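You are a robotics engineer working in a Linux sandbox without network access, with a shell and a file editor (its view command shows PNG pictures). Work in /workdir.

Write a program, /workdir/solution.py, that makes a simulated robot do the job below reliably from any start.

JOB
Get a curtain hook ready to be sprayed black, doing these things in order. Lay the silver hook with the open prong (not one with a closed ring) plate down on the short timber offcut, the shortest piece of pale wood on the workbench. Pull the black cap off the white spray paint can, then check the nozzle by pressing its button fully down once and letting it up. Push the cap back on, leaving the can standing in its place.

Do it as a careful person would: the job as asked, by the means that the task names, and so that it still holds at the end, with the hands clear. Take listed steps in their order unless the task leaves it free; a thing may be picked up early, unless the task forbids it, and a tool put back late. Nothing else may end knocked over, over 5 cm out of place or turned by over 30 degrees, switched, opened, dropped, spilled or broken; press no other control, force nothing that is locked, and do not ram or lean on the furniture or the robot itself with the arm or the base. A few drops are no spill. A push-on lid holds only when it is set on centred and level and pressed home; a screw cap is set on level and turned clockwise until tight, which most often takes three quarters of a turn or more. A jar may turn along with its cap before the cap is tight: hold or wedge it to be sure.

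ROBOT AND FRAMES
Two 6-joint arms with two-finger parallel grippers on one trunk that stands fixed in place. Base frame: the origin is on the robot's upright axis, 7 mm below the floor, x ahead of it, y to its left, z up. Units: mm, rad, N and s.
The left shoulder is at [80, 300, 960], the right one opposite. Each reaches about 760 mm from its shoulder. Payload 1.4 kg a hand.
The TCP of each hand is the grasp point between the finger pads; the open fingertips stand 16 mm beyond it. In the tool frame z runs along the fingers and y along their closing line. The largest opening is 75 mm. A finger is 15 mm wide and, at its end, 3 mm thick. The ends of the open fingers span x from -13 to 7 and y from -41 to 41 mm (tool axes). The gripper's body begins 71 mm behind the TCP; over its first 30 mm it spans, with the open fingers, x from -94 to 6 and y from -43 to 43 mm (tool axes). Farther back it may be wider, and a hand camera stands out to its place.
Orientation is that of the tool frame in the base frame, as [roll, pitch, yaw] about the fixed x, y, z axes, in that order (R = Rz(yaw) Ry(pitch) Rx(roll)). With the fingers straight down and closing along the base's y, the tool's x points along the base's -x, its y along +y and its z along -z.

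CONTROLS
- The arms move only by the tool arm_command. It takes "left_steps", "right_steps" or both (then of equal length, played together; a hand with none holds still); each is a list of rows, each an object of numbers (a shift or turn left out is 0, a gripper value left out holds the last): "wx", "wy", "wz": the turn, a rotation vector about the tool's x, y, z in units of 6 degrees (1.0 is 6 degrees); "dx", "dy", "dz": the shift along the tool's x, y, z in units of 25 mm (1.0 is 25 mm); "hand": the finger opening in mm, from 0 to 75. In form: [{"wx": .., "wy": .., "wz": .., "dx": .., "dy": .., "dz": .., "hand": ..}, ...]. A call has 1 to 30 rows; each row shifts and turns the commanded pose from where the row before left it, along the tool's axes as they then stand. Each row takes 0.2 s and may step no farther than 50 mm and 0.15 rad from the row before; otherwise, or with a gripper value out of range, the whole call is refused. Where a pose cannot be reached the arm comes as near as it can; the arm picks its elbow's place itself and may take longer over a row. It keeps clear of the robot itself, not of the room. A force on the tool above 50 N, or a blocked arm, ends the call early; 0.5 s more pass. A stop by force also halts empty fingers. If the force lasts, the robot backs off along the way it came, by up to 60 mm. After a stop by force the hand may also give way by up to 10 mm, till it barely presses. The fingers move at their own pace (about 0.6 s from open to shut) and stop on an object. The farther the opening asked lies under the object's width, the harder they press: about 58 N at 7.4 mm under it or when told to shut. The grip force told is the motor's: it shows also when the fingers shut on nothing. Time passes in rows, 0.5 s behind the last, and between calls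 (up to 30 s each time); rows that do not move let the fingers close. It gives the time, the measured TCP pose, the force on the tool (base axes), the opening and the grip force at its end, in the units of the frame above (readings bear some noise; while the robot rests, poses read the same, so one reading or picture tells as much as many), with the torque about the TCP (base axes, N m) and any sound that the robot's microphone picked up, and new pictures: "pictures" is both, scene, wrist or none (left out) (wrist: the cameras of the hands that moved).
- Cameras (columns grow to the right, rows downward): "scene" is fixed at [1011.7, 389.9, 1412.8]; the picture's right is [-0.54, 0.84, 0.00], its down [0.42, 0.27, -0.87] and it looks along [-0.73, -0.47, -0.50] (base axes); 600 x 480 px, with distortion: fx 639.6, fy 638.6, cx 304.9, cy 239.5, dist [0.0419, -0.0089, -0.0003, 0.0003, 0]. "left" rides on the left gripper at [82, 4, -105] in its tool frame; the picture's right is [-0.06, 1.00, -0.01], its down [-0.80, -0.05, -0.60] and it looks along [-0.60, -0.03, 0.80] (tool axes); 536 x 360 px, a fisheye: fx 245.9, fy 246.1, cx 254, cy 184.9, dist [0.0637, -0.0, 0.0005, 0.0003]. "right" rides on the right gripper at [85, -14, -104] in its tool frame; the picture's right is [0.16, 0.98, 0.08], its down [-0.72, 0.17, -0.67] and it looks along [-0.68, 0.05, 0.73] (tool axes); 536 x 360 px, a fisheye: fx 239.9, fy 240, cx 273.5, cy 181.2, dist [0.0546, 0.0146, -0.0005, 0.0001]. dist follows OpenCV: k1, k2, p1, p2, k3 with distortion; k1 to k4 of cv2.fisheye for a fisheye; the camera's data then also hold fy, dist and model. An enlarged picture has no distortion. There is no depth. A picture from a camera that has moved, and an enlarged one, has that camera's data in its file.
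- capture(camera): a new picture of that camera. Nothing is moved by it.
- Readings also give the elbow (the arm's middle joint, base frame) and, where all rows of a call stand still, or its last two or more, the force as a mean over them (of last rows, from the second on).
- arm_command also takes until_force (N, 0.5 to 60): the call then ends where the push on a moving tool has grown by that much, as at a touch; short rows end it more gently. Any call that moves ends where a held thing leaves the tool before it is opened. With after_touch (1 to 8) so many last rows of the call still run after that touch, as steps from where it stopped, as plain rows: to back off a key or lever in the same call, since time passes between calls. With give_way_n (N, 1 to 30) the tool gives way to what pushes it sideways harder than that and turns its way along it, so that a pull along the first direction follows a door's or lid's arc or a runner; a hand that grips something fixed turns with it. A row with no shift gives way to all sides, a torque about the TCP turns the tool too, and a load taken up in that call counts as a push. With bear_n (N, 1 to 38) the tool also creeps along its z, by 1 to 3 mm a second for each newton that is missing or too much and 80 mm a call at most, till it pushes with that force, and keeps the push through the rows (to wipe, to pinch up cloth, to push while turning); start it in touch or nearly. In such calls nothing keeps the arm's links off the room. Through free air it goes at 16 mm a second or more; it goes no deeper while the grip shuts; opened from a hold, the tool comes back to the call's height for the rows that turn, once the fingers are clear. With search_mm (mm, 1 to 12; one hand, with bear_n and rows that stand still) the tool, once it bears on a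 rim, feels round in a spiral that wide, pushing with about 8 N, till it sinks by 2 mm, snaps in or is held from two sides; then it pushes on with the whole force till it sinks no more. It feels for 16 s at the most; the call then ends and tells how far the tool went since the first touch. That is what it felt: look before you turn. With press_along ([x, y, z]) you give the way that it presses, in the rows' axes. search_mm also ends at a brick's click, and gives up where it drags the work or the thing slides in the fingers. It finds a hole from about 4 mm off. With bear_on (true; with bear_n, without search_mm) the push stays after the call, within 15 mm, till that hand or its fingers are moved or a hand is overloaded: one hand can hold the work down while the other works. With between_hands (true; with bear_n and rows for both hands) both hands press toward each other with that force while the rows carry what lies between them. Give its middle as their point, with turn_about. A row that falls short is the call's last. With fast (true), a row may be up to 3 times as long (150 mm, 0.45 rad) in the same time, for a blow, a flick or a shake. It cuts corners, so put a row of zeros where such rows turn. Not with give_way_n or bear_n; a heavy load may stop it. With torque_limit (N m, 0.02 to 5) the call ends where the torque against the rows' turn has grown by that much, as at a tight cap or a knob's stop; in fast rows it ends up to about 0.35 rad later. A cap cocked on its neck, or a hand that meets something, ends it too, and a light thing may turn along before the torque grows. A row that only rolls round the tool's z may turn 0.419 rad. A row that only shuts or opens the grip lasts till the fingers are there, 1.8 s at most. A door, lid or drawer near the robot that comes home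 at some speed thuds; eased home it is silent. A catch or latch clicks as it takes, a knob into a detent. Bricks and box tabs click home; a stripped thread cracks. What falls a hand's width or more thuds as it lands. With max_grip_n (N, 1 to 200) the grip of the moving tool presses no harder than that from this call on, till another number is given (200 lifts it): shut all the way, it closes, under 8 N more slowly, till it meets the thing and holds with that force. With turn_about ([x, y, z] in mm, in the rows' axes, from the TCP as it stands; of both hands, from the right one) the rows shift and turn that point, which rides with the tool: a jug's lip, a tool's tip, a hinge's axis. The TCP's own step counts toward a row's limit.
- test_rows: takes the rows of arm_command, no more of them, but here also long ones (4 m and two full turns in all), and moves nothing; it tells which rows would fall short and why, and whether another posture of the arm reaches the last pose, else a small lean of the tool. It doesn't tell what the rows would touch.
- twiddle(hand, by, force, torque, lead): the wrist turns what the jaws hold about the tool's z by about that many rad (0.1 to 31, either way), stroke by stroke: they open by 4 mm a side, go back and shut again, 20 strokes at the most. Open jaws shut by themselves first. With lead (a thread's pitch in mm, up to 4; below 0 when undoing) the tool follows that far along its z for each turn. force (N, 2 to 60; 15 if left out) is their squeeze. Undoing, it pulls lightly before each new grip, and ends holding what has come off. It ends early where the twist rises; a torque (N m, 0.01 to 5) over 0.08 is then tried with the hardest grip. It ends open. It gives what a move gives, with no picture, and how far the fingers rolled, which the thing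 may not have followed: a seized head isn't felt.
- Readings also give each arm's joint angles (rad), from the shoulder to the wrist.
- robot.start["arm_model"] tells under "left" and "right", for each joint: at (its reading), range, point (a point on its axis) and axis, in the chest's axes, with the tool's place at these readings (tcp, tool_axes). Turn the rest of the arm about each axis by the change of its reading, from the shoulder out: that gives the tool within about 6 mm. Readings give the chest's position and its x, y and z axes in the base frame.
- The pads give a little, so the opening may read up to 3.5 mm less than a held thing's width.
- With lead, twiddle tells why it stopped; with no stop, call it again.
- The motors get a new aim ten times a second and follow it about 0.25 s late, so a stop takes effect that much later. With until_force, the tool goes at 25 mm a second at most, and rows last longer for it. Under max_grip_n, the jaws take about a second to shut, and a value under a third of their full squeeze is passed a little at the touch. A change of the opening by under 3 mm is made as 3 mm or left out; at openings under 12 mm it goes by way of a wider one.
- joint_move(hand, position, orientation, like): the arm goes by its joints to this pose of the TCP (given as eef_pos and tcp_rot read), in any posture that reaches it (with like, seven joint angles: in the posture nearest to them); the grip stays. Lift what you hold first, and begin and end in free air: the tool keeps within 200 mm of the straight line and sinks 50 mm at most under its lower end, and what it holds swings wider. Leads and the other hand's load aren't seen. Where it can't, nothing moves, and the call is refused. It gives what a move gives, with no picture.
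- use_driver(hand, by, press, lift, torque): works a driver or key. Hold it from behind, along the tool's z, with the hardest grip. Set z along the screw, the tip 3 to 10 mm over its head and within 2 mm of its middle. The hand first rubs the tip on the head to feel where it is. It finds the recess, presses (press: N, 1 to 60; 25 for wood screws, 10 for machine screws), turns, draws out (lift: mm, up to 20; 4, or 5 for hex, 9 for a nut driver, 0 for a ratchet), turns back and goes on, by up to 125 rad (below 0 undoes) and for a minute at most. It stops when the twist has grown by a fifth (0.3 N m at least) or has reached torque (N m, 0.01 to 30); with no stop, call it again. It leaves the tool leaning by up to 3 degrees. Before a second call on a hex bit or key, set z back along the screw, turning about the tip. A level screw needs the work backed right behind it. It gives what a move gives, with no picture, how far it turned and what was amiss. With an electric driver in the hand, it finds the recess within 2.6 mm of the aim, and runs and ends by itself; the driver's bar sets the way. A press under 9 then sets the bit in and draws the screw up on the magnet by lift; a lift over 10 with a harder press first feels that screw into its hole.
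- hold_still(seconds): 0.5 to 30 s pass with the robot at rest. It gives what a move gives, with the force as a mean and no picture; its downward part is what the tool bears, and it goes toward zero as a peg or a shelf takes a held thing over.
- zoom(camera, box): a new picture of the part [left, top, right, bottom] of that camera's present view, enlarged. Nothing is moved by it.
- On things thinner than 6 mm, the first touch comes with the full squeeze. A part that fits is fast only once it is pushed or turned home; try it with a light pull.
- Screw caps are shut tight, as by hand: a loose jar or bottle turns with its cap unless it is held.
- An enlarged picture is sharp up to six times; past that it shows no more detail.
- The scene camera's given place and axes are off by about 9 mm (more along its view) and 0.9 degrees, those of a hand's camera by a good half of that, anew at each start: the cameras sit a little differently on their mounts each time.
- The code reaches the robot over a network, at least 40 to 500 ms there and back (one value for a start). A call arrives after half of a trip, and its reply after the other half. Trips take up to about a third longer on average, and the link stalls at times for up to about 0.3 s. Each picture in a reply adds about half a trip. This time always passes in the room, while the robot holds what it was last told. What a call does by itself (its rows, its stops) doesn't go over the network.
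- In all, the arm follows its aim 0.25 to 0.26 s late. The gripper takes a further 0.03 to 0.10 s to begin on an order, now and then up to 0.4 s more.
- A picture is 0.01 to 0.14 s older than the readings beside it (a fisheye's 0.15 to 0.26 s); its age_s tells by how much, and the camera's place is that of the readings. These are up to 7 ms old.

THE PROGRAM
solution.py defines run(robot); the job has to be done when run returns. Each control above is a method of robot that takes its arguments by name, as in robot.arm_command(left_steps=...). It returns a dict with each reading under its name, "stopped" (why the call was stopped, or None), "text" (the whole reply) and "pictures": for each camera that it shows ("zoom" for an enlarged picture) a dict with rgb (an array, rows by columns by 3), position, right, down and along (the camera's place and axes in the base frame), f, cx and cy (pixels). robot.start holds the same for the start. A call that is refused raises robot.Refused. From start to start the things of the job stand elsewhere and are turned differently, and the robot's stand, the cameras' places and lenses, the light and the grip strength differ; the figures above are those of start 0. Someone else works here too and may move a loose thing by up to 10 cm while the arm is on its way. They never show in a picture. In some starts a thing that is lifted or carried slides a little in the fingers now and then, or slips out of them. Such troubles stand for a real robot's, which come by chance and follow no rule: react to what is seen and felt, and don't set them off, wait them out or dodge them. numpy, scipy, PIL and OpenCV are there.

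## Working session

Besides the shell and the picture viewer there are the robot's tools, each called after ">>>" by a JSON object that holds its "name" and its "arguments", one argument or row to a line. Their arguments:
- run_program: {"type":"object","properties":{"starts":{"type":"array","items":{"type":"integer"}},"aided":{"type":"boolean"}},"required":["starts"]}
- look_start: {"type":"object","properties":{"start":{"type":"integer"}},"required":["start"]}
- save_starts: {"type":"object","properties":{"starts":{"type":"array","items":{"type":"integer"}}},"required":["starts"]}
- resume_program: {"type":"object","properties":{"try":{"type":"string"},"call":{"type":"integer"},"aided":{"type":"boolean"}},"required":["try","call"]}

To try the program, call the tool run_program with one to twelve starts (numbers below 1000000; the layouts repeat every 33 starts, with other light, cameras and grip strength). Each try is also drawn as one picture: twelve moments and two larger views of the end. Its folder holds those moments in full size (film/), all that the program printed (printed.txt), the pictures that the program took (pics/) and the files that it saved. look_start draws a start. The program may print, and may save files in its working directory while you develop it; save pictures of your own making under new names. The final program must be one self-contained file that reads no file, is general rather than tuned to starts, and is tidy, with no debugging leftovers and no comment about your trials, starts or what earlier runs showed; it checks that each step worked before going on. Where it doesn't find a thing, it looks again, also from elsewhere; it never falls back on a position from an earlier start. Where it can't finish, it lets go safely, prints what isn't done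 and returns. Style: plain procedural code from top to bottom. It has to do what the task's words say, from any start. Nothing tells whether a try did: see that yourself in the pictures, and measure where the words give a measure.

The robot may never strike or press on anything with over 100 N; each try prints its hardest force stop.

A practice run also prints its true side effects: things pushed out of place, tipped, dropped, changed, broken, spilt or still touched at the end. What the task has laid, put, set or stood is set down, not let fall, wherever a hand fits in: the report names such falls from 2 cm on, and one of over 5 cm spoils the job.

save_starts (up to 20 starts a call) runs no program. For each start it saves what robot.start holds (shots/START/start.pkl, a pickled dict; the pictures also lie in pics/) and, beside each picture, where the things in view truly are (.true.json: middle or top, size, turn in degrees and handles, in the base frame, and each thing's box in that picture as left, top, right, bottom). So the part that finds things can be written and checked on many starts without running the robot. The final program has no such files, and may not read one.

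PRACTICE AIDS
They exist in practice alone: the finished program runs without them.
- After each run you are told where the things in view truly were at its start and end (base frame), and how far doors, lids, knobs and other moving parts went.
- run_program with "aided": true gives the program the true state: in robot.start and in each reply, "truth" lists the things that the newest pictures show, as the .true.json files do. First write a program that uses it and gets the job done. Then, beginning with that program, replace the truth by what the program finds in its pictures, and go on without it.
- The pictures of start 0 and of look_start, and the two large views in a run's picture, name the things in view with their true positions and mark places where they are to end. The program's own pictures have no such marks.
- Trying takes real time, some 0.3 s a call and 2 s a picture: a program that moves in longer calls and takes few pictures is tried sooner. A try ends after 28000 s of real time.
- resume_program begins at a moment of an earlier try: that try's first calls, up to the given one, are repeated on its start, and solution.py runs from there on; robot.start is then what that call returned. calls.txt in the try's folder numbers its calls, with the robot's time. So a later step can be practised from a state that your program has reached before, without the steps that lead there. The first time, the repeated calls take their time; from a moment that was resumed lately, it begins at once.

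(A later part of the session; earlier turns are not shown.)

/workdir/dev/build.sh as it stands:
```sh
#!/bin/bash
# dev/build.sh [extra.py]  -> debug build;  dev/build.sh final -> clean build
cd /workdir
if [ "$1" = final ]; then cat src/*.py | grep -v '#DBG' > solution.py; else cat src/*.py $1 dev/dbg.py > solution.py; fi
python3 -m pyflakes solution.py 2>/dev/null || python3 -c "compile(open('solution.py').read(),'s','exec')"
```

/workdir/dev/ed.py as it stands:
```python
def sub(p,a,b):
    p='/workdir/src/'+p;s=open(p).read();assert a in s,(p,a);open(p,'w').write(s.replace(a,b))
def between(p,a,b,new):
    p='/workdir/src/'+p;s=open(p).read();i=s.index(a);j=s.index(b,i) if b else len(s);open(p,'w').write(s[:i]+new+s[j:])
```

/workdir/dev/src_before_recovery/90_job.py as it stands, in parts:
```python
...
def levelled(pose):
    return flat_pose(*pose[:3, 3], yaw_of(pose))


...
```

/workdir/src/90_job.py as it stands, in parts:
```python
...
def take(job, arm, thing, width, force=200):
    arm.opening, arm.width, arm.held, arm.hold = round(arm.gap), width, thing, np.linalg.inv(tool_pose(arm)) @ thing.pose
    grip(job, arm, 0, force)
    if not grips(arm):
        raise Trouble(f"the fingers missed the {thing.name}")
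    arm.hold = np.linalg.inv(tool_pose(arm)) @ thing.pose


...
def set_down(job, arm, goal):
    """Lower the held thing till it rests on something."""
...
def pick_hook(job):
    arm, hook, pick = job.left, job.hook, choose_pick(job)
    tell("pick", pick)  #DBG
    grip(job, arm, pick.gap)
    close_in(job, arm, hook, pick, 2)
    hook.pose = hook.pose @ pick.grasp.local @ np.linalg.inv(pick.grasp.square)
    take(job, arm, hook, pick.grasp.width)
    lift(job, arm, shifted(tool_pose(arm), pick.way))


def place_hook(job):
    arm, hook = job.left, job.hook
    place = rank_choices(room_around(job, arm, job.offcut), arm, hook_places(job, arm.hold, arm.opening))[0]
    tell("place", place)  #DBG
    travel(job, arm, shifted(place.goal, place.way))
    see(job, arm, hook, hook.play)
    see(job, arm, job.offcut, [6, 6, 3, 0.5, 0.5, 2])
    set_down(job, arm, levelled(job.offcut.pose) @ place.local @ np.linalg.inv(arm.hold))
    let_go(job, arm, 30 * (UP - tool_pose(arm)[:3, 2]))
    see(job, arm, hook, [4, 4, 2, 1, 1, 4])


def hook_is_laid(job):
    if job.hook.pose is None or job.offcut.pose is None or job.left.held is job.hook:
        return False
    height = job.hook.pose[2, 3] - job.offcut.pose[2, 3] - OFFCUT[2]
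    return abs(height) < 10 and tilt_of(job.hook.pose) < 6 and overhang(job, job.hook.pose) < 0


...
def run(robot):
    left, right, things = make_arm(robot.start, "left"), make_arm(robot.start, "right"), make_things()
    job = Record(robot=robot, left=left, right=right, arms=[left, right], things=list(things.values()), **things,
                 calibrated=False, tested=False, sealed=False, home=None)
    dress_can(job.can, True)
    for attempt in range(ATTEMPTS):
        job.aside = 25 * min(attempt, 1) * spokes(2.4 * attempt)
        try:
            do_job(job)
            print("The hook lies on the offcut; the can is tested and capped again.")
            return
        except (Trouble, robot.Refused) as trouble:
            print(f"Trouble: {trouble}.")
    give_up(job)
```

```bash
cd /workdir && cat src/40_shapes.py src/50_find.py src/60_clear.py; cat dev/dbg.py
```

```text
# ---------------------------------------------------------------- outlines of the things

def eye_in(pose, view):
    return (view.pose[:3, 3] - pose[:3, 3]) @ pose[:3, :3]


def spokes(angles):
    return np.stack([np.cos(angles), np.sin(angles), 0 * angles], -1)


def arc_outline(centre, radius, angles, inward, shade):
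    out = spokes(angles)
    return outline_rows(centre + radius * out, spokes(angles + np.pi / 2), -out if inward is None else inward, shade)


def rectangle_outline(size, shade, corner, counts):
    parts = []
    for axis, sign in ((0, -1), (0, 1), (1, -1), (1, 1)):
        out, along = np.eye(3)[axis] * sign, np.eye(3)[1 - axis] * (size[1 - axis] / 2 - corner)
        middle = out * size[axis] / 2 + UP * size[2]
        parts.append(line_outline(middle - along, middle + along, -out, shade, counts[axis]))
    return np.vstack(parts)


def offcut_outline(pose, view):
    return placed(pose, rectangle_outline(OFFCUT - [1, 1, 0.5], PALE, 4, (12, 20)))


def plate_outline(pose, view):
    angles = np.arange(8) * np.pi / 4
    holes = [arc_outline([x, y, PLATE[2]], HOLE_RADIUS, angles, None, DARK)
             for x in (-HOLE_X, HOLE_X) for y in (-HOLE_Y, HOLE_Y)]
    return placed(pose, np.vstack([rectangle_outline(PLATE, PLAIN, 5, (9, 18))] + holes))


def rod_outline(middle, radius, eye):
    along = unit(np.gradient(middle, axis=0))
    side = unit(np.cross(along, middle - eye))
    return np.vstack([outline_rows(middle + k * radius * side, along, -k * side, PLAIN) for k in (-1, 1)])


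def prong_line():
    angles = np.linspace(0, np.pi, 13)
    bend = np.c_[PRONG_BEND * (1 - np.cos(angles)), 0 * angles, PRONG_RISE + PRONG_BEND * np.sin(angles)]
    return np.r_[np.outer(np.linspace(9, PRONG_RISE - 4, 5), UP), bend,
                 np.linspace([2 * PRONG_BEND, 0, PRONG_RISE - 4], [2 * PRONG_BEND, 0, PRONG_END + 2], 2)]


def prong_outline(pose, view):
    return placed(pose, rod_outline(prong_line(), PRONG_RADIUS, eye_in(pose, view)))


def hook_outline(pose, view):
    return np.r_[plate_outline(pose, view), prong_outline(pose, view)]


def facing(eye, radius):
    """The bearing of the eye from an upright cylinder, and half the angle of the side that it sees."""
    return np.arctan2(eye[1], eye[0]), np.arccos(np.clip(radius / np.hypot(eye[0], eye[1]), -0.99, 0.99))


def wall_outline(eye, low, high, shade, count):
    """The two flanks of a round wall between the (radius, height) pairs low and high."""
    bearing, half = facing(eye, low[0] + (high[0] - low[0]) * (eye[2] - low[1]) / (high[1] - low[1]))
    return np.vstack([line_outline(out * low[0] + UP * low[1], out * high[0] + UP * high[1], -out, shade, count)
                      for out in spokes(bearing + np.array([-half, half]))])


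def rim_outline(eye, radius, height, near, inward, shade, count):
    """The near or the far part of a level circle on a round wall."""
    bearing, half = facing(eye, radius)
    bearing, half = (bearing, half) if near else (bearing + np.pi, np.pi - half)
    return arc_outline(UP * height, radius, bearing + np.linspace(-0.85, 0.85, count) * half, UP * inward, shade)


def cap_outline(pose, view, rim=CAP_RIM):
    eye = eye_in(pose, view)
    top = CAP_TOP if np.hypot(eye[0], eye[1]) > CAP_RADIUS + 0.7 * (CAP_HEIGHT - eye[2]) else CAP_KNEE
    return placed(pose, np.r_[wall_outline(eye, rim, CAP_KNEE, DIM, 10),
                              rim_outline(eye, *rim, True, 1, DARK, 18),
                              rim_outline(eye, *top, True, -1, PLAIN, 10),
                              rim_outline(eye, *top, False, -1, DIM if eye[2] > CAP_HEIGHT else HIDDEN, 14)])


def parked_cap_outline(pose, view):
    return cap_outline(pose, view, (CAP_RADIUS, CAP_SINK))


def held_cap_outline(pose, view):
    """The cap, squeezed to the opening of the fingers."""
    rows, across = cap_outline(pose, view), view.pose[:3, :3] @ view.arm.mount[1, :3]
    rows[:, :3] -= max(1 - view.gap / CAP_WIDTH, 0) * np.outer((rows[:, :3] - pose[:3, 3]) @ across, across)
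    return rows


def body_outline(pose, view):
    eye = eye_in(pose, view)
    return placed(pose, np.r_[wall_outline(eye, (CAN_RADIUS, BAND_LOW), (CAN_RADIUS, BAND_HIGH), DIM, 4),
                              wall_outline(eye, (CAN_RADIUS, BAND_HIGH), (CAN_RADIUS, LABEL_TOP + 5), PLAIN, 16),
                              rim_outline(eye, CAN_RADIUS, BAND_LOW, True, 1, DARK, 12),
                              rim_outline(eye, CAN_RADIUS, BAND_HIGH, True, -1, DARK, 12),
                              rim_outline(eye, CAN_RADIUS, LABEL_TOP, True, 1, PLAIN, 14)])


def capped_can_outline(pose, view):
    return np.r_[body_outline(pose, view), cap_outline(pose @ frame(UP * CAP_SEAT), view)]


def neck_outline(pose, view):
    """The uncapped can without its button."""
    eye = eye_in(pose, view)
    sides = facing(eye, 0)[0] + np.radians(np.linspace(-125, 125, 20))
    dome = np.r_[wall_outline(eye, DOME_FOOT, DOME_KNEE, PLAIN, 6),
                 arc_outline(UP * DOME_TOP[1], DOME_TOP[0], sides, None, PLAIN)]
    return np.r_[body_outline(pose, view), placed(pose, dome)]


def button_outline(pose, view):
    eye = eye_in(pose, view)
    return placed(pose, np.r_[wall_outline(eye, (BUTTON_RADIUS, BUTTON_FOOT), (BUTTON_RADIUS, BUTTON_TOP - 1), PLAIN, 6),
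                              rim_outline(eye, BUTTON_RADIUS, BUTTON_FOOT, True, 1, PLAIN, 10),
                              rim_outline(eye, BUTTON_RADIUS - 0.7, BUTTON_TOP, eye[2] < BUTTON_TOP, -1, PLAIN, 8)])


def bare_can_outline(pose, view):
    return np.r_[neck_outline(pose, view), button_outline(pose, view)]


def fit_pose(views, outline, pose, spread):
    """Refine a thing's pose. The spread is in mm for the shifts and in degrees for the turns."""
    spread = np.r_[spread[:3], np.radians(spread[3:])] + 1e-5
    change, marks = fit_outline(views, lambda v, view: outline(nudged(pose, v), view), spread)
    return nudged(pose, change), marks


def box_points(size):
    inner = np.maximum(size - [2 * GRAIN, 2 * GRAIN, GRAIN], 0)
    return grid(*[np.linspace(0, side, int(side / 10) + 2) for side in inner]).reshape(-1, 3) - inner * [0.5, 0.5, 0]


def drum_points(radius, height):
    ring = (radius - GRAIN) * spokes(np.arange(16) * np.pi / 8)
    return np.vstack([ring + UP * z for z in np.linspace(GRAIN, height - GRAIN, int(height / 10))])


def dress_can(can, capped):
    can.capped, can.outline = capped, capped_can_outline if capped else bare_can_outline
    can.points = np.r_[drum_points(CAN_RADIUS, CAP_SEAT + (CAP_HEIGHT if capped else 10)), drum_points(12, BUTTON_TOP)]


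def make_things():
    """Each thing's outline, the points that fill it, and the ball (middle, radius) to look at."""
    def thing(name, outline, points, height, radius, play=None):
        return Record(name=name, outline=outline, points=points, middle=UP * height, radius=radius, play=play, pose=None)
    return dict(offcut=thing("offcut", offcut_outline, box_points(OFFCUT), 38, 135),
                hook=thing("hook", hook_outline, np.r_[box_points(PLATE), prong_line()], 15, 72, [2, 2, 2, 3, 3, 3]),
                can=thing("can", capped_can_outline, drum_points(CAN_RADIUS, CAP_SEAT + CAP_HEIGHT), 140, 90),
                cap=thing("cap", cap_outline, drum_points(CAP_RADIUS, CAP_HEIGHT), 20, 62, [3, 3, 3, 4, 4, 0]))


# ---------------------------------------------------------------- searching pictures

def bench_grid(step, level):
    return grid(np.arange(280, 860, step), np.arange(-620, 620, step), [level])[:, :, 0]


def best_spots(score, apart, count):
    """Indices of the highest peaks of a score map."""
    peaks = np.argwhere((score == ndimage.maximum_filter(score, 2 * apart + 1)) & (score > 0))
    return [tuple(peak) for peak in peaks[np.argsort(-score[tuple(peaks.T)])[:count]]]


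def colour_map(views, points):
    """The middle colour of each point over the views, relative to the bench's colour."""
    layers = []
    for view in views:
        pixels = project(view, points)
        colour, seen = sample(view.log, pixels), sample(view.clear, pixels) > 0.99
        if seen.any():
            layers.append(np.where(seen[..., None], colour - np.median(colour[seen], 0), np.nan))
    return np.ma.median(np.ma.masked_invalid(layers), 0).filled(0).astype(np.float32)


def find_rectangles(views, level, size, tint, count):
    """Likely poses of a box on the given level whose top stands out on all four sides by its tint."""
    step = size[1] / 16
    points = bench_grid(step, level + size[2])
    image = colour_map(views, points) @ np.float32(tint)
    reach = int(0.7 * size[0] / step)
    offsets, yaws, scores = step * grid(*[range(-reach, reach + 1)] * 2), np.radians(np.arange(0, 180, 5)), []
    for yaw in yaws:
        local = offsets @ rot([0, 0, yaw])[:2, :2]
        beyond = (abs(local) - size[:2] / 2) / step
        sides = []
        for axis, sign in ((0, -1), (0, 1), (1, -1), (1, 1)):
            strip = (abs(beyond[..., axis]) < 4) & (beyond[..., 1 - axis] < 0) & (sign * local[..., axis] > 0)
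            inner, outer = strip & (beyond[..., axis] < 0), strip & (beyond[..., axis] > 0)
            sides.append(cv2.filter2D(image, -1, inner / inner.sum() - outer / outer.sum()))
        scores.append(np.min(sides, 0) + 0.3 * np.minimum(np.mean(sides, 0), 2 * np.min(sides, 0)))
    spots = best_spots(np.max(scores, 0), 12, count)
    print("   rect", np.round([100 * np.max(scores, 0)[spot] for spot in spots]))  #DBG
    return [flat_pose(*points[spot][:2], level, yaws[np.argmax([score[spot] for score in scores])]) for spot in spots]


def find_round_things(views, level, outline, count):
    """Likely poses of an upright round thing, by the contrast across its dark outline."""
    points = bench_grid(6, level)
    rows = outline(np.eye(4), Record(pose=frame([350, 0, 330])))
    rows = rows[np.isin(rows[:, 9], (DARK, DIM))][::2]
    probes = rows[:, :3] + np.array([7, -7])[:, None, None] * rows[:, 6:9]
    votes, seen = 0, 3 * len(rows)
    for view in views:
        toward = unit((view.pose[:3, 3] - points) * [1, 1, 0])
        axes = np.stack(np.broadcast_arrays(toward, np.cross(UP, toward), UP), -2)
        inner, outer = (project(view, points[:, :, None] + side @ axes) for side in probes)
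        light, valid = view.log.mean(2), sample(view.clear, inner) * sample(view.clear, outer) > 0.99
        votes += (valid * np.tanh(2 * (sample(light, outer) - sample(light, inner)))).sum(-1)
        seen += valid.sum(-1)
    spots = best_spots(votes / seen, 6, count)
    print("   round", np.round([100 * (votes / seen)[spot] for spot in spots]))  #DBG
    return [frame(points[spot]) for spot in spots]


def map_clutter(views, level):
    """Points on whatever stands on the bench: those where the views show the same sideways change of colour."""
    xs, ys, zs = np.arange(340, 860, 6), np.arange(-600, 601, 2.5), level + np.arange(-10, 300, 5)
    sparse = grid(xs, zs, ys[::8])[..., [0, 2, 1]].reshape(len(xs) * len(zs), -1, 3)
    between = grid(range(len(sparse)), np.arange(len(ys)) / 8)[..., ::-1]
    total, squares, count, rays = 0, 0, 0, []
    for view in views:
        pixels = sample(project(view, sparse).astype(np.float32), between)
        below = sample(unit(sparse - view.pose[:3, 3])[..., 2].astype(np.float32), between) < -0.06
        valid = cv2.erode(((sample(view.clear, pixels) > 0.99) & below).astype(np.float32), np.ones((1, 5)))
        colour = sample(2 * view.log - view.log.mean(2, keepdims=True), pixels)
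        change = cv2.filter2D(colour, -1, np.array([[-1, -2, 0, 2, 1]]) / 3) * valid[..., None]
        change /= np.sqrt(cv2.blur((change ** 2).sum(-1), (5, 1)) + 0.04)[..., None]
        total, squares, count = total + change, squares + (change ** 2).sum(-1), count + valid
        rays.append((valid * (pixels // 3 @ [1, 200])).astype(int).ravel())
    alike, most = (ndimage.gaussian_filter(part.reshape(len(xs), len(zs), -1), (0, 1.3, 5)) for part in (
        (total ** 2).sum(-1) - squares, (squares + 0.06 * count + 0.15) * np.maximum(count - 1, 1.5)))
    cells = np.flatnonzero(alike > 0.31 * most)
    score, wins = (alike / most).ravel()[cells], 0
    for ray in rays:
        best = np.r_[9, np.zeros(ray.max())]
        np.maximum.at(best, ray[cells], score)
        wins = wins + (score > 0.93 * best[ray[cells]])
    solid = np.zeros(alike.shape, bool)
    solid.flat[cells[wins >= np.maximum(3, 0.55 * count.ravel()[cells])]] = True
    solid[:, zs < level + 15] = False
    lumps = ndimage.label(ndimage.maximum_filter(solid, (2, 5, 3)))[0] * solid
    i, k, j = np.nonzero(solid & (np.bincount(lumps.ravel())[lumps] > 70))
    return np.c_[xs[i], ys[j], zs[k]]


def map_bench(views, level):
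    """The bench top's edges (rows a, b, c with ax + by + c < 0 inside), and bare spots (x, y, free radius)."""
    points = bench_grid(5, level)
    colour = cv2.GaussianBlur(colour_map(views, points), (0, 0), 1)
    middle = (abs(points[..., 0] - 520) < 70) & (abs(points[..., 1]) < 500)
    colour -= np.median(colour[middle], 0)
    light = colour.mean(-1)
    bare = (abs(light) < 0.3) & (np.linalg.norm(colour - light[..., None], axis=-1) < 0.07)
    free = 5 * ndimage.distance_transform_edt(np.pad(bare, 1))[1:-1, 1:-1]
    patches = ndimage.label(free > 15)[0]
    top = np.isin(patches, patches[middle & (free > 15)])
    return ConvexHull(points[top, :2]).equations - [0, 0, 15], np.dstack([points[..., :2], free * top])[::4, ::4].reshape(-1, 3)


# ---------------------------------------------------------------- keeping clear
# Bodies are sets of balls: rows of x, y, z and radius.

def balls(points, radius):
    points = np.reshape(points, (-1, 3))
    return np.c_[points, np.broadcast_to(radius, len(points))]


def hand_balls(gap):
    """The gripper's body, its motor and the fingers, with small balls along their edges."""
    sides = np.array([-1, 1])
    parts = [balls(grid(np.linspace(-80, -8, 5), np.linspace(-33, 33, 5), [-81]), 12),
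             balls(grid([-92, 4], np.linspace(-1, 1, 11) * (gap / 2 + 24), [-72]), 2),
             balls(grid([-44], [0], [-105, -125, -145]), 31)]
    heights, lows, thicks = np.array(FINGER)[::-1].T
    for z in (14, 7, 0, -8, -17, -27, -38, -50, -60):
        low, radius = np.interp(z, heights, lows), np.interp(z, heights, thicks) / 2
        xs = np.linspace(low + radius, 6 - radius, int(-low / 16) + 2)
        parts.append(balls(grid(xs, sides * (gap / 2 + radius), [z]), radius))
        if radius > 4:
            parts.append(balls(grid([low + 2, 4], sides * (gap / 2 + 2 * radius - 2), [z]), 2))
    return np.vstack(parts)


def arm_balls(arm, joints, hand, loaded=True):
    """The hand's balls, its camera, the wrist and the forearm in the base frame."""
    pose, jacobian, places = forward(arm, joints)
    camera = apply(arm.mount, [0, 0, -11])
    local = np.r_[hand, balls(camera, 17), balls(np.linspace([0, 0, -110], camera, 5), 7)]
    if arm.held and loaded:
        local = np.r_[local, balls(apply(arm.hold, arm.held.points), GRAIN)]
    return np.r_[balls(apply(pose, local[:, :3]), local[:, 3]), balls(places[4] + 10 * jacobian[3:, 4], 36),
                 balls(np.linspace(places[3], places[2], 6), 45)]


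def gap_between(a, b):
    return (cdist(a[:, :3], b[:, :3]) - a[:, 3:] - b[:, 3]).min()


def reach(arm, pose, margin=0.12):
    """True joint angles for a pose with the elbow up, or None."""
    swing = -np.arctan2(pose[1, 3] - arm.points[0, 1], pose[0, 3] - arm.points[0, 0])
    return inverse(arm, pose, np.array([swing, 0.6, 1.5, 0.5, 1.57, 0.0]), margin * np.array([1, 1, 3, 1, 1, 1]))


def strain(joints):
    """How awkward a posture is (stretched elbow, sharply bent wrist), in mm of clearance that it is worth."""
    return 25 * max(0.8 - joints[2], 0) + 15 * max(abs(joints[4] - 1.57) - 0.7, 0) + 30 * max(abs(joints[3]) - 1.25, 0)


def room_around(job, *left_out):
    """What an arm has to keep clear of; the arms and things that are named are left out, as are the arms' loads."""
    names = [part.name for part in left_out]
    names += [arm.held.name for arm in job.arms if arm.held and arm.name in names]
    things = [thing for thing in job.things if thing.pose is not None and thing.name not in names]
    arms = [arm_balls(arm, true_joints(arm), hand_balls(arm.gap), False) for arm in job.arms if arm.name not in names]
    points = np.vstack([job.clutter] + [apply(thing.pose, thing.points) for thing in things])
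    return Record(tree=cKDTree(points), arms=arms, bench=job.bench, edges=job.edges)


def clearance(room, body):
    bulky = body[body[:, 3] > GRAIN]
    off_bench = np.maximum(bulky[:, 2] - room.bench, (bulky[:, :2] @ room.edges[:, :2].T + room.edges[:, 2]).max(1) - 15)
    gaps = room.tree.query(body[:, :3], distance_upper_bound=100)[0] - body[:, 3] - GRAIN
    return min([gaps.min(), (off_bench - bulky[:, 3]).min()] + [gap_between(body, other) for other in room.arms])


def rank_choices(room, arm, choices):
    """The choices whose poses can all be reached, best first by their clearance, posture and own cost."""
    hands, ranked = {gap: hand_balls(gap) for gap in {choice.gap for choice in choices}}, []
    for choice in choices:
        postures = []
        for pose in choice.poses:
            postures.append(reach(arm, pose))
            if postures[-1] is None:
                break
        else:
            choice.bodies = [arm_balls(arm, joints, hands[choice.gap]) for joints in postures]
            choice.clear = min(clearance(room, body) for body in choice.bodies)
            choice.cost += max(strain(joints) for joints in postures) + crowding(choice.clear)
            if choice.clear > 0:
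                ranked.append(choice)
    if not ranked:
        raise Trouble(f"the {arm.name} hand has no clear way to reach")
    return sorted(ranked, key=lambda choice: choice.cost)


def crowding(clear):
    return np.maximum(32 - clear, 0) ** 2 / 25


import pickle, time, traceback
class Tap:
    def __init__(s, r): s.r=r; s.start=r.start; s.Refused=r.Refused; s.log=[('start',{},r.start)]; s.truth={}; s.note(r.start)
    def note(s,r):
        if r.get('heard') and r['heard'] not in('pop','click','snap'): print('HEARD',r['heard'],len(s.log)-1)
        for t in r.get('truth',[]) or []:
            o=s.truth.get(t['name'])
            if o and t['name'] in('open hook','timber offcut','spray paint can','spray can cap','glue bottle') and (np.linalg.norm(np.subtract(o['centre'],t['centre']))>6 or abs(o.get('tilt',0)-t.get('tilt',0))>4): print('   TRUE',len(s.log)-1,t['name'],t['centre'],t.get('yaw'),t.get('tilt'))
            s.truth[t['name'] if t['name'] in('open hook','timber offcut','spray paint can','spray can cap','glue bottle') or 'moves' in t else (t['name'],tuple(np.round(np.array(t['centre'])/20)))]=t
    def __getattr__(s,n):
        def f(**k):
            r=getattr(s.r,n)(**k); s.log.append((n,k,r)); s.note(r); return r
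        return f
SNAPS=[]
def trace(job,arm,what,miss=np.zeros(6)):
    r=job.reply;P=tool_pose(arm)
    print('#%d %.1f'%(len(job.robot.log)-1,r['t']),arm.name[0],what,P[:3,3],'miss',miss[:3],np.degrees(miss[3:]),'F',arm.force,'gap',arm.gap,r[arm.name+'_grip_force'],*[(k,v) for k,v in r.items() if 'sound' in k or 'heard' in k])
def snap(job,label,views,outline,pose,marks):
    print('   fit',len(SNAPS),label,pose[:3,3],'up',np.degrees(pose[:2,2]),'yaw %.1f share %.2f'%(np.degrees(yaw_of(pose)),share_found(marks)))
    v=views[0];im=(255*(v.rgb/255.)**.7).astype('u1');px=project(v,outline(pose,v)[:,:3])
    for (u,w),m in zip(px,marks[0]):
        if abs(u)<5000 and abs(w)<5000: cv2.circle(im,(int(round(u)),int(round(w))),1,(0,128,255) if np.isnan(m) else (0,255,0) if m else (255,0,0),-1)
    cv2.imwrite('fit%03d_%s.jpg'%(len(SNAPS),label),im[...,::-1])
    SNAPS.append((label,[slim(v) for v in views],pose))
def slim(v):
    d=dict(vars(v));d.pop('log');d['clear']=d['clear'].astype('u1')
    if v.arm: d['arm']=Record(**{k:x for k,x in vars(v.arm).items() if k not in('lens','held')})
    return d
def true_pose(job,name):
    t=job.robot.truth[name]; return flat_pose(*t['centre'][:2],t['foot_top_z'][0],np.radians(t['yaw']))
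_run=run
def run(robot):
    np.set_printoptions(precision=1,suppress=True,linewidth=250)
    import sys;out=sys.stdout;sys.stdout=open('trace.txt','w')
    tap=Tap(robot);t0=time.process_time()
    try: _run(tap)
    except Exception: print(traceback.format_exc())
    finally:
        for n,k,r in tap.log[1:]:
            for p in r.get('pictures',{}).values(): p['rgb']=None
        pickle.dump((tap.log,SNAPS),open('log.pkl','wb'));print('cpu %.0f calls %d'%(time.process_time()-t0,len(tap.log)));sys.stdout.close();sys.stdout=out
        print(''.join(l for l in open('trace.txt') if l[0] not in '# ')[-600:])
def tell(what,c):
    print('   plan',what,c.goal[:3,3],'heading %.0f dip %.0f clear %.0f cost %.0f'%(heading_of(c.goal),np.degrees(np.arcsin(-c.goal[2,2])),c.clear,c.cost))
def tr(job):
    T=job.robot.truth
    return [(t["centre"], t["tilt"]) for t in map(T.get, ("spray paint can", "spray can cap")) if t], T.get("spray button", {}).get("now")
def keep_views(job,views):
    SNAPS.append(('survey',[slim(v) for v in views],job.bench));print('   fit',len(SNAPS)-1,'survey bench %.1f'%job.bench)
```

```bash
cd /workdir/dev && python3 - <<'E'
from ed import *
sub('90_job.py','''    take(job, arm, hook, pick.grasp.width)
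''','''    job.laid = False
    take(job, arm, hook, pick.grasp.width)
''')
sub('90_job.py','''    set_down(job, arm, levelled(job.offcut.pose) @ place.local @ np.linalg.inv(arm.hold))
''','''    set_down(job, arm, levelled(job.offcut.pose) @ place.local @ np.linalg.inv(arm.hold))
    job.laid = True
''')
sub('90_job.py','''    if job.hook.pose is None or job.offcut.pose is None or job.left.held is job.hook:
''','''    if not job.laid or job.hook.pose is None or job.offcut.pose is None:
''')
sub('90_job.py','calibrated=False, tested=False','calibrated=False, laid=False, tested=False')
E
cd /workdir && dev/build.sh && tail -5 solution.py
```

```text
def tr(job):
    T=job.robot.truth
    return [(t["centre"], t["tilt"]) for t in map(T.get, ("spray paint can", "spray can cap")) if t], T.get("spray button", {}).get("now")
def keep_views(job,views):
    SNAPS.append(('survey',[slim(v) for v in views],job.bench));print('   fit',len(SNAPS)-1,'survey bench %.1f'%job.bench)
```

>>> {"name": "run_program", "arguments": {
  "starts": [65,67,40,42,45,49,53,59],
  "aided": true
}}

```text
start 65: the program ran to its end; ended at 405 s after 198 calls; force stops 0; side effects: none; picture: runs/030_start65/film.png
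truly, at the start (base frame, mm): open hook middle [517.0, 161.0, 815.0], turned 175.0 degrees; timber offcut middle [515.0, 47.0, 811.0], turned 5.0 degrees; spray paint can middle [434.0, -107.0, 881.0], turned 173.0 degrees; glue bottle middle [551.0, -329.0, 879.0], turned 149.0 degrees; spray can cap middle [434.0, -107.0, 975.0], turned 173.0 degrees; long driver bit middle [643.0, -298.0, 839.0], turned -143.0 degrees; pilot bit middle [675.0, -274.0, 849.0], turned -143.0 degrees; ring hook middle [657.0, 220.0, 802.0], turned -82.0 degrees; bit block middle [675.0, -274.0, 809.0], turned -143.0 degrees; hook ring middle [679.0, 223.0, 798.0], turned to -7.0 degrees (shut -7.0, open 187.0); ring hook middle [670.0, 123.0, 802.0], turned -108.0 degrees; hook ring middle [691.0, 116.0, 798.0], turned to -7.0 degrees (shut -7.0, open 187.0); drill battery middle [752.0, -347.0, 822.0], turned -58.0 degrees; wood screw middle [661.0, 18.0, 795.0], turned 27.0 degrees; two-by-four middle [661.0, 591.0, 811.0], turned -86.0 degrees; ring hook middle [787.0, 234.0, 802.0], turned -105.0 degrees
truly, at the end (base frame, mm): open hook middle [550.0, 47.0, 853.0], turned -176.0 degrees; timber offcut middle [515.0, 47.0, 811.0], turned 5.0 degrees; spray paint can middle [435.0, -108.0, 881.0], turned 173.0 degrees; spray can cap middle [435.0, -108.0, 975.0], turned 156.0 degrees; glue bottle middle [551.0, -329.0, 879.0], turned 149.0 degrees; long driver bit middle [643.0, -298.0, 839.0], turned -143.0 degrees; ring hook middle [657.0, 220.0, 802.0], turned -82.0 degrees; pilot bit middle [675.0, -274.0, 849.0], turned -143.0 degrees; hook ring middle [679.0, 223.0, 798.0], turned to -7.0 degrees (shut -7.0, open 187.0); blue drill speed switch middle [746.0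, -57.0, 1068.0], slid to 0.0 (shut 0.0, open 13.0); blue cordless drill middle [738.0, -59.0, 959.0], turned -81.0 degrees; ring hook middle [670.0, 123.0, 802.0], turned -108.0 degrees; bit block middle [675.0, -274.0, 809.0], turned -143.0 degrees
truly, parts that move: hook ring turns from -7 (shut) to 187 (open) degrees: -7 at the start, -7 to -7 on the way, -7 at the end; hook ring turns from -7 (shut) to 187 (open) degrees: -7 at the start, -7 to -7 on the way, -7 at the end; blue drill direction switch slides from -5 (shut) to 5 (open) mm: 5 at the start, 5 to 5 on the way, 5 at the end; blue drill speed switch slides from 0 (shut) to 13 (open) mm: 0 at the start, 0 to 0 on the way, 0 at the end; hook ring turns from -7 (shut) to 187 (open) degrees: -7 at the start, -7 to -7 on the way, -7 at the end; blue drill trigger slides from 0 (shut) to 9 (open) mm: -0 at the start, -0 to -0 on the way, -0 at the end; hook ring turns from -7 (shut) to 187 (open) degrees: -7 at the start, -7 to -7 on the way, -7 at the end; hook ring turns from -7 (shut) to 187 (open) degrees: -7 at the start, -7 to -7 on the way, -7 at the end
popped at 12.0 pop most 19
pressed 3.5 at 28 of 42
snapped at 21 of 36
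The hook lies on the offcut; the can is tested and capped again.
cpu 47 calls 199

start 67: the program ran to its end; ended at 643 s after 317 calls; force stops 0; side effects: none; picture: runs/030_start67/film.png
truly, at the start (base frame, mm): open hook middle [625.0, 193.0, 817.0], turned -83.0 degrees; timber offcut middle [500.0, 132.0, 812.0], turned -50.0 degrees; spray paint can middle [593.0, -194.0, 883.0], turned -44.0 degrees; glue bottle middle [566.0, -390.0, 881.0], turned 175.0 degrees; spray can cap middle [593.0, -194.0, 976.0], turned -44.0 degrees; ring hook middle [699.0, 247.0, 804.0], turned -72.0 degrees; hook ring middle [721.0, 254.0, 799.0], turned to -7.0 degrees (shut -7.0, open 187.0); ring hook middle [702.0, 142.0, 804.0], turned -136.0 degrees; wood screw middle [652.0, 55.0, 797.0], turned -18.0 degrees; hook ring middle [718.0, 126.0, 799.0], turned to -7.0 degrees (shut -7.0, open 187.0); drill battery middle [785.0, -355.0, 823.0], turned -116.0 degrees; pilot bit middle [795.0, -183.0, 851.0], turned -57.0 degrees; bit block middle [795.0, -183.0, 810.0], turned -57.0 degrees; ring hook middle [806.0, 272.0, 804.0], turned -37.0 degrees; two-by-four middle [663.0, 616.0, 812.0], turned -82.0 degrees; wood screw middle [735.0, 54.0, 797.0], turned 155.0 degrees
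truly, at the end (base frame, mm): open hook middle [501.0, 130.0, 855.0], turned -51.0 degrees; timber offcut middle [500.0, 132.0, 812.0], turned -50.0 degrees; spray paint can middle [593.0, -192.0, 883.0], turned -43.0 degrees; spray can cap middle [593.0, -192.0, 976.0], turned -15.0 degrees; glue bottle middle [566.0, -390.0, 881.0], turned 175.0 degrees
truly, parts that move: hook ring turns from -7 (shut) to 187 (open) degrees: -7 at the start, -7 to -7 on the way, -7 at the end; hook ring turns from -7 (shut) to 187 (open) degrees: -7 at the start, -7 to -7 on the way, -7 at the end; hook ring turns from -7 (shut) to 187 (open) degrees: -7 at the start, -7 to -7 on the way, -7 at the end; blue drill speed switch slides from 0 (shut) to 13 (open) mm: 0 at the start, 0 to 0 on the way, 0 at the end; blue drill direction switch slides from -5 (shut) to 5 (open) mm: 5 at the start, 5 to 5 on the way, 5 at the end; hook ring turns from -7 (shut) to 187 (open) degrees: -7 at the start, -7 to -7 on the way, -7 at the end; hook ring turns from -7 (shut) to 187 (open) degrees: -7 at the start, -7 to -7 on the way, -7 at the end; blue drill lamp switch slides from 0 (shut) to 13 (open) mm: 0 at the start, 0 to 0 on the way, 0 at the end
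Trouble: the hook is not where it should be.
shift can [-81.5  21.1   0. ]
weighed 8.0
popped at 6.0 pop most 19
pressed 3.8 at 24 of 41
snapped at 27 of 37
weighed 7.25
The hook lies on the offcut; the can is tested and capped again.
cpu 62 calls 318

start 40: the program ran to its end; ended at 708 s after 282 calls; force stops 0; side effects: none; picture: runs/030_start40/film.png
truly, at the start (base frame, mm): open hook middle [489.0, 254.0, 829.0], turned 126.0 degrees; timber offcut middle [529.0, 53.0, 825.0], turned -156.0 degrees; spray paint can middle [650.0, -119.0, 896.0], turned -83.0 degrees; glue bottle middle [610.0, 386.0, 894.0], turned 167.0 degrees; ring hook middle [704.0, 260.0, 817.0], turned -22.0 degrees; hook ring middle [712.0, 281.0, 812.0], turned to -7.0 degrees (shut -7.0, open 187.0); spray can cap middle [650.0, -119.0, 989.0], turned -83.0 degrees; bit block middle [723.0, -210.0, 823.0], turned -115.0 degrees; ring hook middle [723.0, 152.0, 817.0], turned -136.0 degrees; hook ring middle [739.0, 136.0, 812.0], turned to -7.0 degrees (shut -7.0, open 187.0); wood screw middle [705.0, 55.0, 809.0], turned 10.0 degrees; drill battery middle [809.0, -274.0, 836.0], turned -37.0 degrees; two-by-four middle [697.0, 626.0, 825.0], turned -84.0 degrees; ring hook middle [836.0, 270.0, 817.0], turned -86.0 degrees
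truly, at the end (base frame, mm): open hook middle [496.0, 38.0, 867.0], turned -156.0 degrees; timber offcut middle [529.0, 53.0, 825.0], turned -156.0 degrees; spray paint can middle [650.0, -119.0, 896.0], turned -83.0 degrees; spray can cap middle [650.0, -119.0, 989.0], turned -101.0 degrees; glue bottle middle [610.0, 386.0, 894.0], turned 167.0 degrees; long driver bit middle [706.0, -246.0, 854.0], turned -115.0 degrees; pilot bit middle [723.0, -210.0, 864.0], turned -115.0 degrees; ring hook middle [704.0, 260.0, 817.0], turned -22.0 degrees
truly, parts that move: hook ring turns from -7 (shut) to 187 (open) degrees: -7 at the start, -7 to -7 on the way, -7 at the end; hook ring turns from -7 (shut) to 187 (open) degrees: -7 at the start, -7 to -7 on the way, -7 at the end; hook ring turns from -7 (shut) to 187 (open) degrees: -7 at the start, -7 to -7 on the way, -7 at the end; blue drill speed switch slides from 0 (shut) to 13 (open) mm: 0 at the start, 0 to 0 on the way, 0 at the end; blue drill direction switch slides from -5 (shut) to 5 (open) mm: 5 at the start, 5 to 5 on the way, 5 at the end; hook ring turns from -7 (shut) to 187 (open) degrees: -7 at the start, -7 to -7 on the way, -7 at the end; blue drill lamp switch slides from 0 (shut) to 13 (open) mm: 0 at the start, 0 to 0 on the way, 0 at the end; blue drill trigger slides from 0 (shut) to 9 (open) mm: -0 at the start, -0 to -0 on the way, -0 at the end
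shift can [-106.4  -58.1    0. ]
weighed 13.25
popped at 6.0 pop most 18
pressed 3.9 at 24 of 35
snapped at 15 of 32
weighed 13.25
The hook lies on the offcut; the can is tested and capped again.
cpu 51 calls 283

start 42: the program ran to its end; ended at 570 s after 277 calls; force stops 0; side effects: none; picture: runs/030_start42/film.png
truly, at the start (base frame, mm): open hook middle [435.0, 320.0, 825.0], turned 56.0 degrees; timber offcut middle [469.0, 102.0, 821.0], turned 32.0 degrees; spray paint can middle [560.0, -69.0, 892.0], turned -60.0 degrees; glue bottle middle [640.0, -277.0, 890.0], turned 167.0 degrees; ring hook middle [635.0, 278.0, 812.0], turned -82.0 degrees; hook ring middle [657.0, 281.0, 808.0], turned to -7.0 degrees (shut -7.0, open 187.0); ring hook middle [637.0, 185.0, 812.0], turned -84.0 degrees; hook ring middle [659.0, 188.0, 808.0], turned to -7.0 degrees (shut -7.0, open 187.0); spray can cap middle [560.0, -69.0, 985.0], turned -60.0 degrees; wood screw middle [595.0, 81.0, 805.0], turned 49.0 degrees; long driver bit middle [686.0, -196.0, 850.0], turned -134.0 degrees; pilot bit middle [714.0, -167.0, 860.0], turned -134.0 degrees; wood screw middle [695.0, 136.0, 805.0], turned 160.0 degrees; bit block middle [714.0, -167.0, 819.0], turned -134.0 degrees; ring hook middle [739.0, 306.0, 812.0], turned -34.0 degrees; hook ring middle [752.0, 325.0, 808.0], turned to -7.0 degrees (shut -7.0, open 187.0)
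truly, at the end (base frame, mm): open hook middle [465.0, 101.0, 863.0], turned 32.0 degrees; timber offcut middle [469.0, 102.0, 821.0], turned 32.0 degrees; spray paint can middle [557.0, -70.0, 892.0], turned -59.0 degrees; spray can cap middle [557.0, -70.0, 985.0], turned -49.0 degrees; glue bottle middle [640.0, -277.0, 890.0], turned 167.0 degrees; wood screw middle [595.0, 81.0, 805.0], turned 49.0 degrees; ring hook middle [637.0, 185.0, 812.0], turned -84.0 degrees; ring hook middle [635.0, 278.0, 812.0], turned -82.0 degrees; hook ring middle [659.0, 188.0, 808.0], turned to -7.0 degrees (shut -7.0, open 187.0); hook ring middle [657.0, 281.0, 808.0], turned to -7.0 degrees (shut -7.0, open 187.0); blue drill speed switch middle [714.0, 2.0, 1078.0], slid to 0.0 (shut 0.0, open 13.0); blue cordless drill middle [707.0, 1.0, 969.0], turned -80.0 degrees; long driver bit middle [686.0, -196.0, 850.0], turned -134.0 degrees; blue drill direction switch middle [722.0, -1.0, 1000.0], slid to 5.0 (shut -5.0, open 5.0); wood screw middle [695.0, 136.0, 805.0], turned 160.0 degrees; pilot bit middle [714.0, -167.0, 860.0], turned -134.0 degrees
truly, parts that move: hook ring turns from -7 (shut) to 187 (open) degrees: -7 at the start, -7 to -7 on the way, -7 at the end; hook ring turns from -7 (shut) to 187 (open) degrees: -7 at the start, -7 to -7 on the way, -7 at the end; hook ring turns from -7 (shut) to 187 (open) degrees: -7 at the start, -7 to -7 on the way, -7 at the end; hook ring turns from -7 (shut) to 187 (open) degrees: -7 at the start, -7 to -7 on the way, -7 at the end; blue drill speed switch slides from 0 (shut) to 13 (open) mm: 0 at the start, 0 to 0 on the way, 0 at the end; blue drill direction switch slides from -5 (shut) to 5 (open) mm: 5 at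 the start, 5 to 5 on the way, 5 at the end; blue drill trigger slides from 0 (shut) to 9 (open) mm: -0 at the start, -0 to -0 on the way, -0 at the end; blue drill lamp switch slides from 0 (shut) to 13 (open) mm: 0 at the start, 0 to 0 on the way, 0 at the end
shift can [-77.7 -52.8   0. ]
weighed 11.0
popped at 10.5 pop most 22
pressed 3.9 at 24 of 42
snapped at 21 of 37
weighed 11.0
The hook lies on the offcut; the can is tested and capped again.
cpu 55 calls 278

start 45: the program ran to its end; ended at 555 s after 253 calls; force stops 0; side effects: none; picture: runs/030_start45/film.png
truly, at the start (base frame, mm): open hook middle [583.0, 76.0, 823.0], turned -31.0 degrees; timber offcut middle [537.0, -43.0, 819.0], turned -172.0 degrees; spray paint can middle [556.0, -262.0, 889.0], turned 14.0 degrees; spray can cap middle [556.0, -262.0, 983.0], turned 14.0 degrees; glue bottle middle [533.0, -452.0, 887.0], turned -170.0 degrees; long driver bit middle [691.0, -383.0, 847.0], turned -104.0 degrees; pilot bit middle [701.0, -344.0, 857.0], turned -104.0 degrees; bit block middle [701.0, -344.0, 817.0], turned -104.0 degrees; ring hook middle [741.0, 128.0, 810.0], turned -90.0 degrees; drill battery middle [763.0, -161.0, 830.0], turned -88.0 degrees; wood screw middle [724.0, -76.0, 803.0], turned 43.0 degrees; hook ring middle [764.0, 128.0, 806.0], turned to -7.0 degrees (shut -7.0, open 187.0); blue cordless drill middle [774.0, -161.0, 967.0], turned -88.0 degrees; blue drill direction switch middle [788.0, -165.0, 997.0], slid to 5.0 (shut -5.0, open 5.0); two-by-four middle [782.0, 493.0, 819.0], turned -93.0 degrees; blue drill lamp switch middle [805.0, -153.0, 881.0], slid to 0.0 (shut 0.0, open 13.0)
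truly, at the end (base frame, mm): open hook middle [498.0, -50.0, 861.0], turned 8.0 degrees; timber offcut middle [537.0, -43.0, 819.0], turned -172.0 degrees; spray paint can middle [555.0, -263.0, 889.0], turned 14.0 degrees; spray can cap middle [555.0, -263.0, 983.0], turned -18.0 degrees; glue bottle middle [533.0, -452.0, 887.0], turned -170.0 degrees; blue cordless drill middle [774.0, -161.0, 967.0], turned -88.0 degrees; blue drill speed switch middle [781.0, -161.0, 1076.0], slid to 0.0 (shut 0.0, open 13.0)
truly, parts that move: hook ring turns from -7 (shut) to 187 (open) degrees: -7 at the start, -7 to -7 on the way, -7 at the end; blue drill direction switch slides from -5 (shut) to 5 (open) mm: 5 at the start, 5 to 5 on the way, 5 at the end; blue drill lamp switch slides from 0 (shut) to 13 (open) mm: 0 at the start, 0 to 0 on the way, 0 at the end; blue drill trigger slides from 0 (shut) to 9 (open) mm: -0 at the start, -0 to -0 on the way, -0 at the end; blue drill speed switch slides from 0 (shut) to 13 (open) mm: 0 at the start, 0 to 0 on the way, 0 at the end; hook ring turns from -7 (shut) to 187 (open) degrees: -7 at the start, -7 to -7 on the way, -7 at the end; hook ring turns from -7 (shut) to 187 (open) degrees: -7 at the start, -7 to -7 on the way, -7 at the end; hook ring turns from -7 (shut) to 187 (open) degrees: -7 at the start, -7 to -7 on the way, -7 at the end
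Trouble: the hook is not where it should be.
popped at 3.0 pop most 17
pressed 4.0 at 28 of 37
snapped at 18 of 35
The hook lies on the offcut; the can is tested and capped again.
cpu 58 calls 254

start 49: the simulator could not run this start; take another

start 53: the program ran to its end; ended at 556 s after 238 calls; force stops 0; side effects: none; picture: runs/030_start53/film.png
truly, at the start (base frame, mm): open hook middle [513.0, 267.0, 823.0], turned -122.0 degrees; timber offcut middle [498.0, 43.0, 818.0], turned -175.0 degrees; spray paint can middle [413.0, -103.0, 889.0], turned -91.0 degrees; pilot bit middle [607.0, -254.0, 857.0], turned -73.0 degrees; bit block middle [607.0, -254.0, 816.0], turned -73.0 degrees; spray can cap middle [413.0, -103.0, 982.0], turned -91.0 degrees; long driver bit middle [618.0, -292.0, 847.0], turned -73.0 degrees; glue bottle middle [556.0, -120.0, 887.0], turned 105.0 degrees; ring hook middle [660.0, 201.0, 810.0], turned -84.0 degrees; hook ring middle [682.0, 203.0, 805.0], turned to -7.0 degrees (shut -7.0, open 187.0); ring hook middle [673.0, 97.0, 810.0], turned -162.0 degrees; drill battery middle [755.0, -371.0, 829.0], turned -62.0 degrees; drill battery middle [697.0, -85.0, 829.0], turned -86.0 degrees; hook ring middle [680.0, 76.0, 805.0], turned to -7.0 degrees (shut -7.0, open 187.0); wood screw middle [639.0, -6.0, 803.0], turned 14.0 degrees; blue cordless drill middle [707.0, -84.0, 966.0], turned -86.0 degrees
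truly, at the end (base frame, mm): open hook middle [499.0, 44.0, 861.0], turned -175.0 degrees; timber offcut middle [498.0, 43.0, 818.0], turned -175.0 degrees; spray paint can middle [414.0, -103.0, 889.0], turned -90.0 degrees; spray can cap middle [414.0, -103.0, 982.0], turned -83.0 degrees; glue bottle middle [556.0, -120.0, 887.0], turned 105.0 degrees; pilot bit middle [607.0, -254.0, 857.0], turned -73.0 degrees; bit block middle [607.0, -254.0, 816.0], turned -73.0 degrees; long driver bit middle [618.0, -292.0, 847.0], turned -73.0 degrees; blue drill speed switch middle [715.0, -83.0, 1075.0], slid to 0.0 (shut 0.0, open 13.0); blue cordless drill middle [707.0, -84.0, 966.0], turned -86.0 degrees; blue drill direction switch middle [722.0, -88.0, 997.0], slid to 5.0 (shut -5.0, open 5.0); blue drill trigger middle [744.0, -81.0, 974.0], slid to -0.0 (shut 0.0, open 9.0); ring hook middle [660.0, 201.0, 810.0], turned -84.0 degrees; hook ring middle [682.0, 203.0, 805.0], turned to -7.0 degrees (shut -7.0, open 187.0); drill battery middle [697.0, -85.0, 829.0], turned -86.0 degrees; wood screw middle [639.0, -6.0, 803.0], turned 14.0 degrees
truly, parts that move: hook ring turns from -7 (shut) to 187 (open) degrees: -7 at the start, -7 to -7 on the way, -7 at the end; hook ring turns from -7 (shut) to 187 (open) degrees: -7 at the start, -7 to -7 on the way, -7 at the end; hook ring turns from -7 (shut) to 187 (open) degrees: -7 at the start, -7 to -7 on the way, -7 at the end; blue drill direction switch slides from -5 (shut) to 5 (open) mm: 5 at the start, 5 to 5 on the way, 5 at the end; blue drill lamp switch slides from 0 (shut) to 13 (open) mm: 0 at the start, 0 to 0 on the way, 0 at the end; blue drill speed switch slides from 0 (shut) to 13 (open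) mm: 0 at the start, 0 to 0 on the way, 0 at the end; blue drill trigger slides from 0 (shut) to 9 (open) mm: -0 at the start, -0 to -0 on the way, -0 at the end; blue drill clutch collar turns from 0 (shut) to 300 (open) degrees: 120 at the start, 120 to 120 on the way, 120 at the end
Trouble: the hook is not where it should be.
popped at 10.5 pop most 19
pressed 3.8 at 24 of 42
snapped at 27 of 40
The hook lies on the offcut; the can is tested and capped again.
cpu 61 calls 239

start 59: the program ran to its end; ended at 445 s after 212 calls; force stops 0; side effects: none; picture: runs/030_start59/film.png
truly, at the start (base frame, mm): open hook middle [419.0, 245.0, 824.0], turned 10.0 degrees; timber offcut middle [454.0, 54.0, 820.0], turned -73.0 degrees; spray paint can middle [547.0, -135.0, 891.0], turned 78.0 degrees; glue bottle middle [456.0, -306.0, 889.0], turned 147.0 degrees; ring hook middle [658.0, 222.0, 811.0], turned -78.0 degrees; hook ring middle [680.0, 227.0, 807.0], turned to -7.0 degrees (shut -7.0, open 187.0); spray can cap middle [547.0, -135.0, 984.0], turned 78.0 degrees; ring hook middle [673.0, 122.0, 811.0], turned -114.0 degrees; hook ring middle [693.0, 113.0, 807.0], turned to -7.0 degrees (shut -7.0, open 187.0); pilot bit middle [664.0, -211.0, 859.0], turned -66.0 degrees; bit block middle [664.0, -211.0, 818.0], turned -66.0 degrees; long driver bit middle [680.0, -247.0, 849.0], turned -66.0 degrees; two-by-four middle [648.0, 592.0, 820.0], turned -85.0 degrees; ring hook middle [784.0, 238.0, 811.0], turned -88.0 degrees; ring hook middle [778.0, 143.0, 811.0], turned -34.0 degrees; hook ring middle [806.0, 238.0, 807.0], turned to -7.0 degrees (shut -7.0, open 187.0)
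truly, at the end (base frame, mm): open hook middle [442.0, 88.0, 862.0], turned -73.0 degrees; timber offcut middle [454.0, 54.0, 820.0], turned -73.0 degrees; spray paint can middle [548.0, -136.0, 891.0], turned 79.0 degrees; spray can cap middle [548.0, -136.0, 984.0], turned 95.0 degrees; glue bottle middle [456.0, -306.0, 889.0], turned 147.0 degrees; pilot bit middle [664.0, -211.0, 859.0], turned -66.0 degrees; ring hook middle [658.0, 222.0, 811.0], turned -78.0 degrees; bit block middle [664.0, -211.0, 818.0], turned -66.0 degrees; long driver bit middle [680.0, -247.0, 849.0], turned -66.0 degrees; blue cordless drill middle [734.0, -56.0, 968.0], turned -80.0 degrees; blue drill speed switch middle [742.0, -55.0, 1077.0], slid to 0.0 (shut 0.0, open 13.0); hook ring middle [680.0, 227.0, 807.0], turned to -7.0 degrees (shut -7.0, open 187.0); ring hook middle [673.0, 122.0, 811.0], turned -114.0 degrees
truly, parts that move: hook ring turns from -7 (shut) to 187 (open) degrees: -7 at the start, -7 to -7 on the way, -7 at the end; hook ring turns from -7 (shut) to 187 (open) degrees: -7 at the start, -7 to -7 on the way, -7 at the end; hook ring turns from -7 (shut) to 187 (open) degrees: -7 at the start, -7 to -7 on the way, -7 at the end; hook ring turns from -7 (shut) to 187 (open) degrees: -7 at the start, -7 to -7 on the way, -7 at the end; blue drill speed switch slides from 0 (shut) to 13 (open) mm: 0 at the start, 0 to 0 on the way, 0 at the end; blue drill trigger slides from 0 (shut) to 9 (open) mm: -0 at the start, -0 to -0 on the way, -0 at the end; blue drill direction switch slides from -5 (shut) to 5 (open) mm: 5 at the start, 5 to 5 on the way, 5 at the end; hook ring turns from -7 (shut) to 187 (open) degrees: -7 at the start, -7 to -7 on the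 way, -7 at the end
popped at 9.0 pop most 23
pressed 4.0 at 24 of 32
snapped at 30 of 33
The hook lies on the offcut; the can is tested and capped again.
cpu 45 calls 213
```

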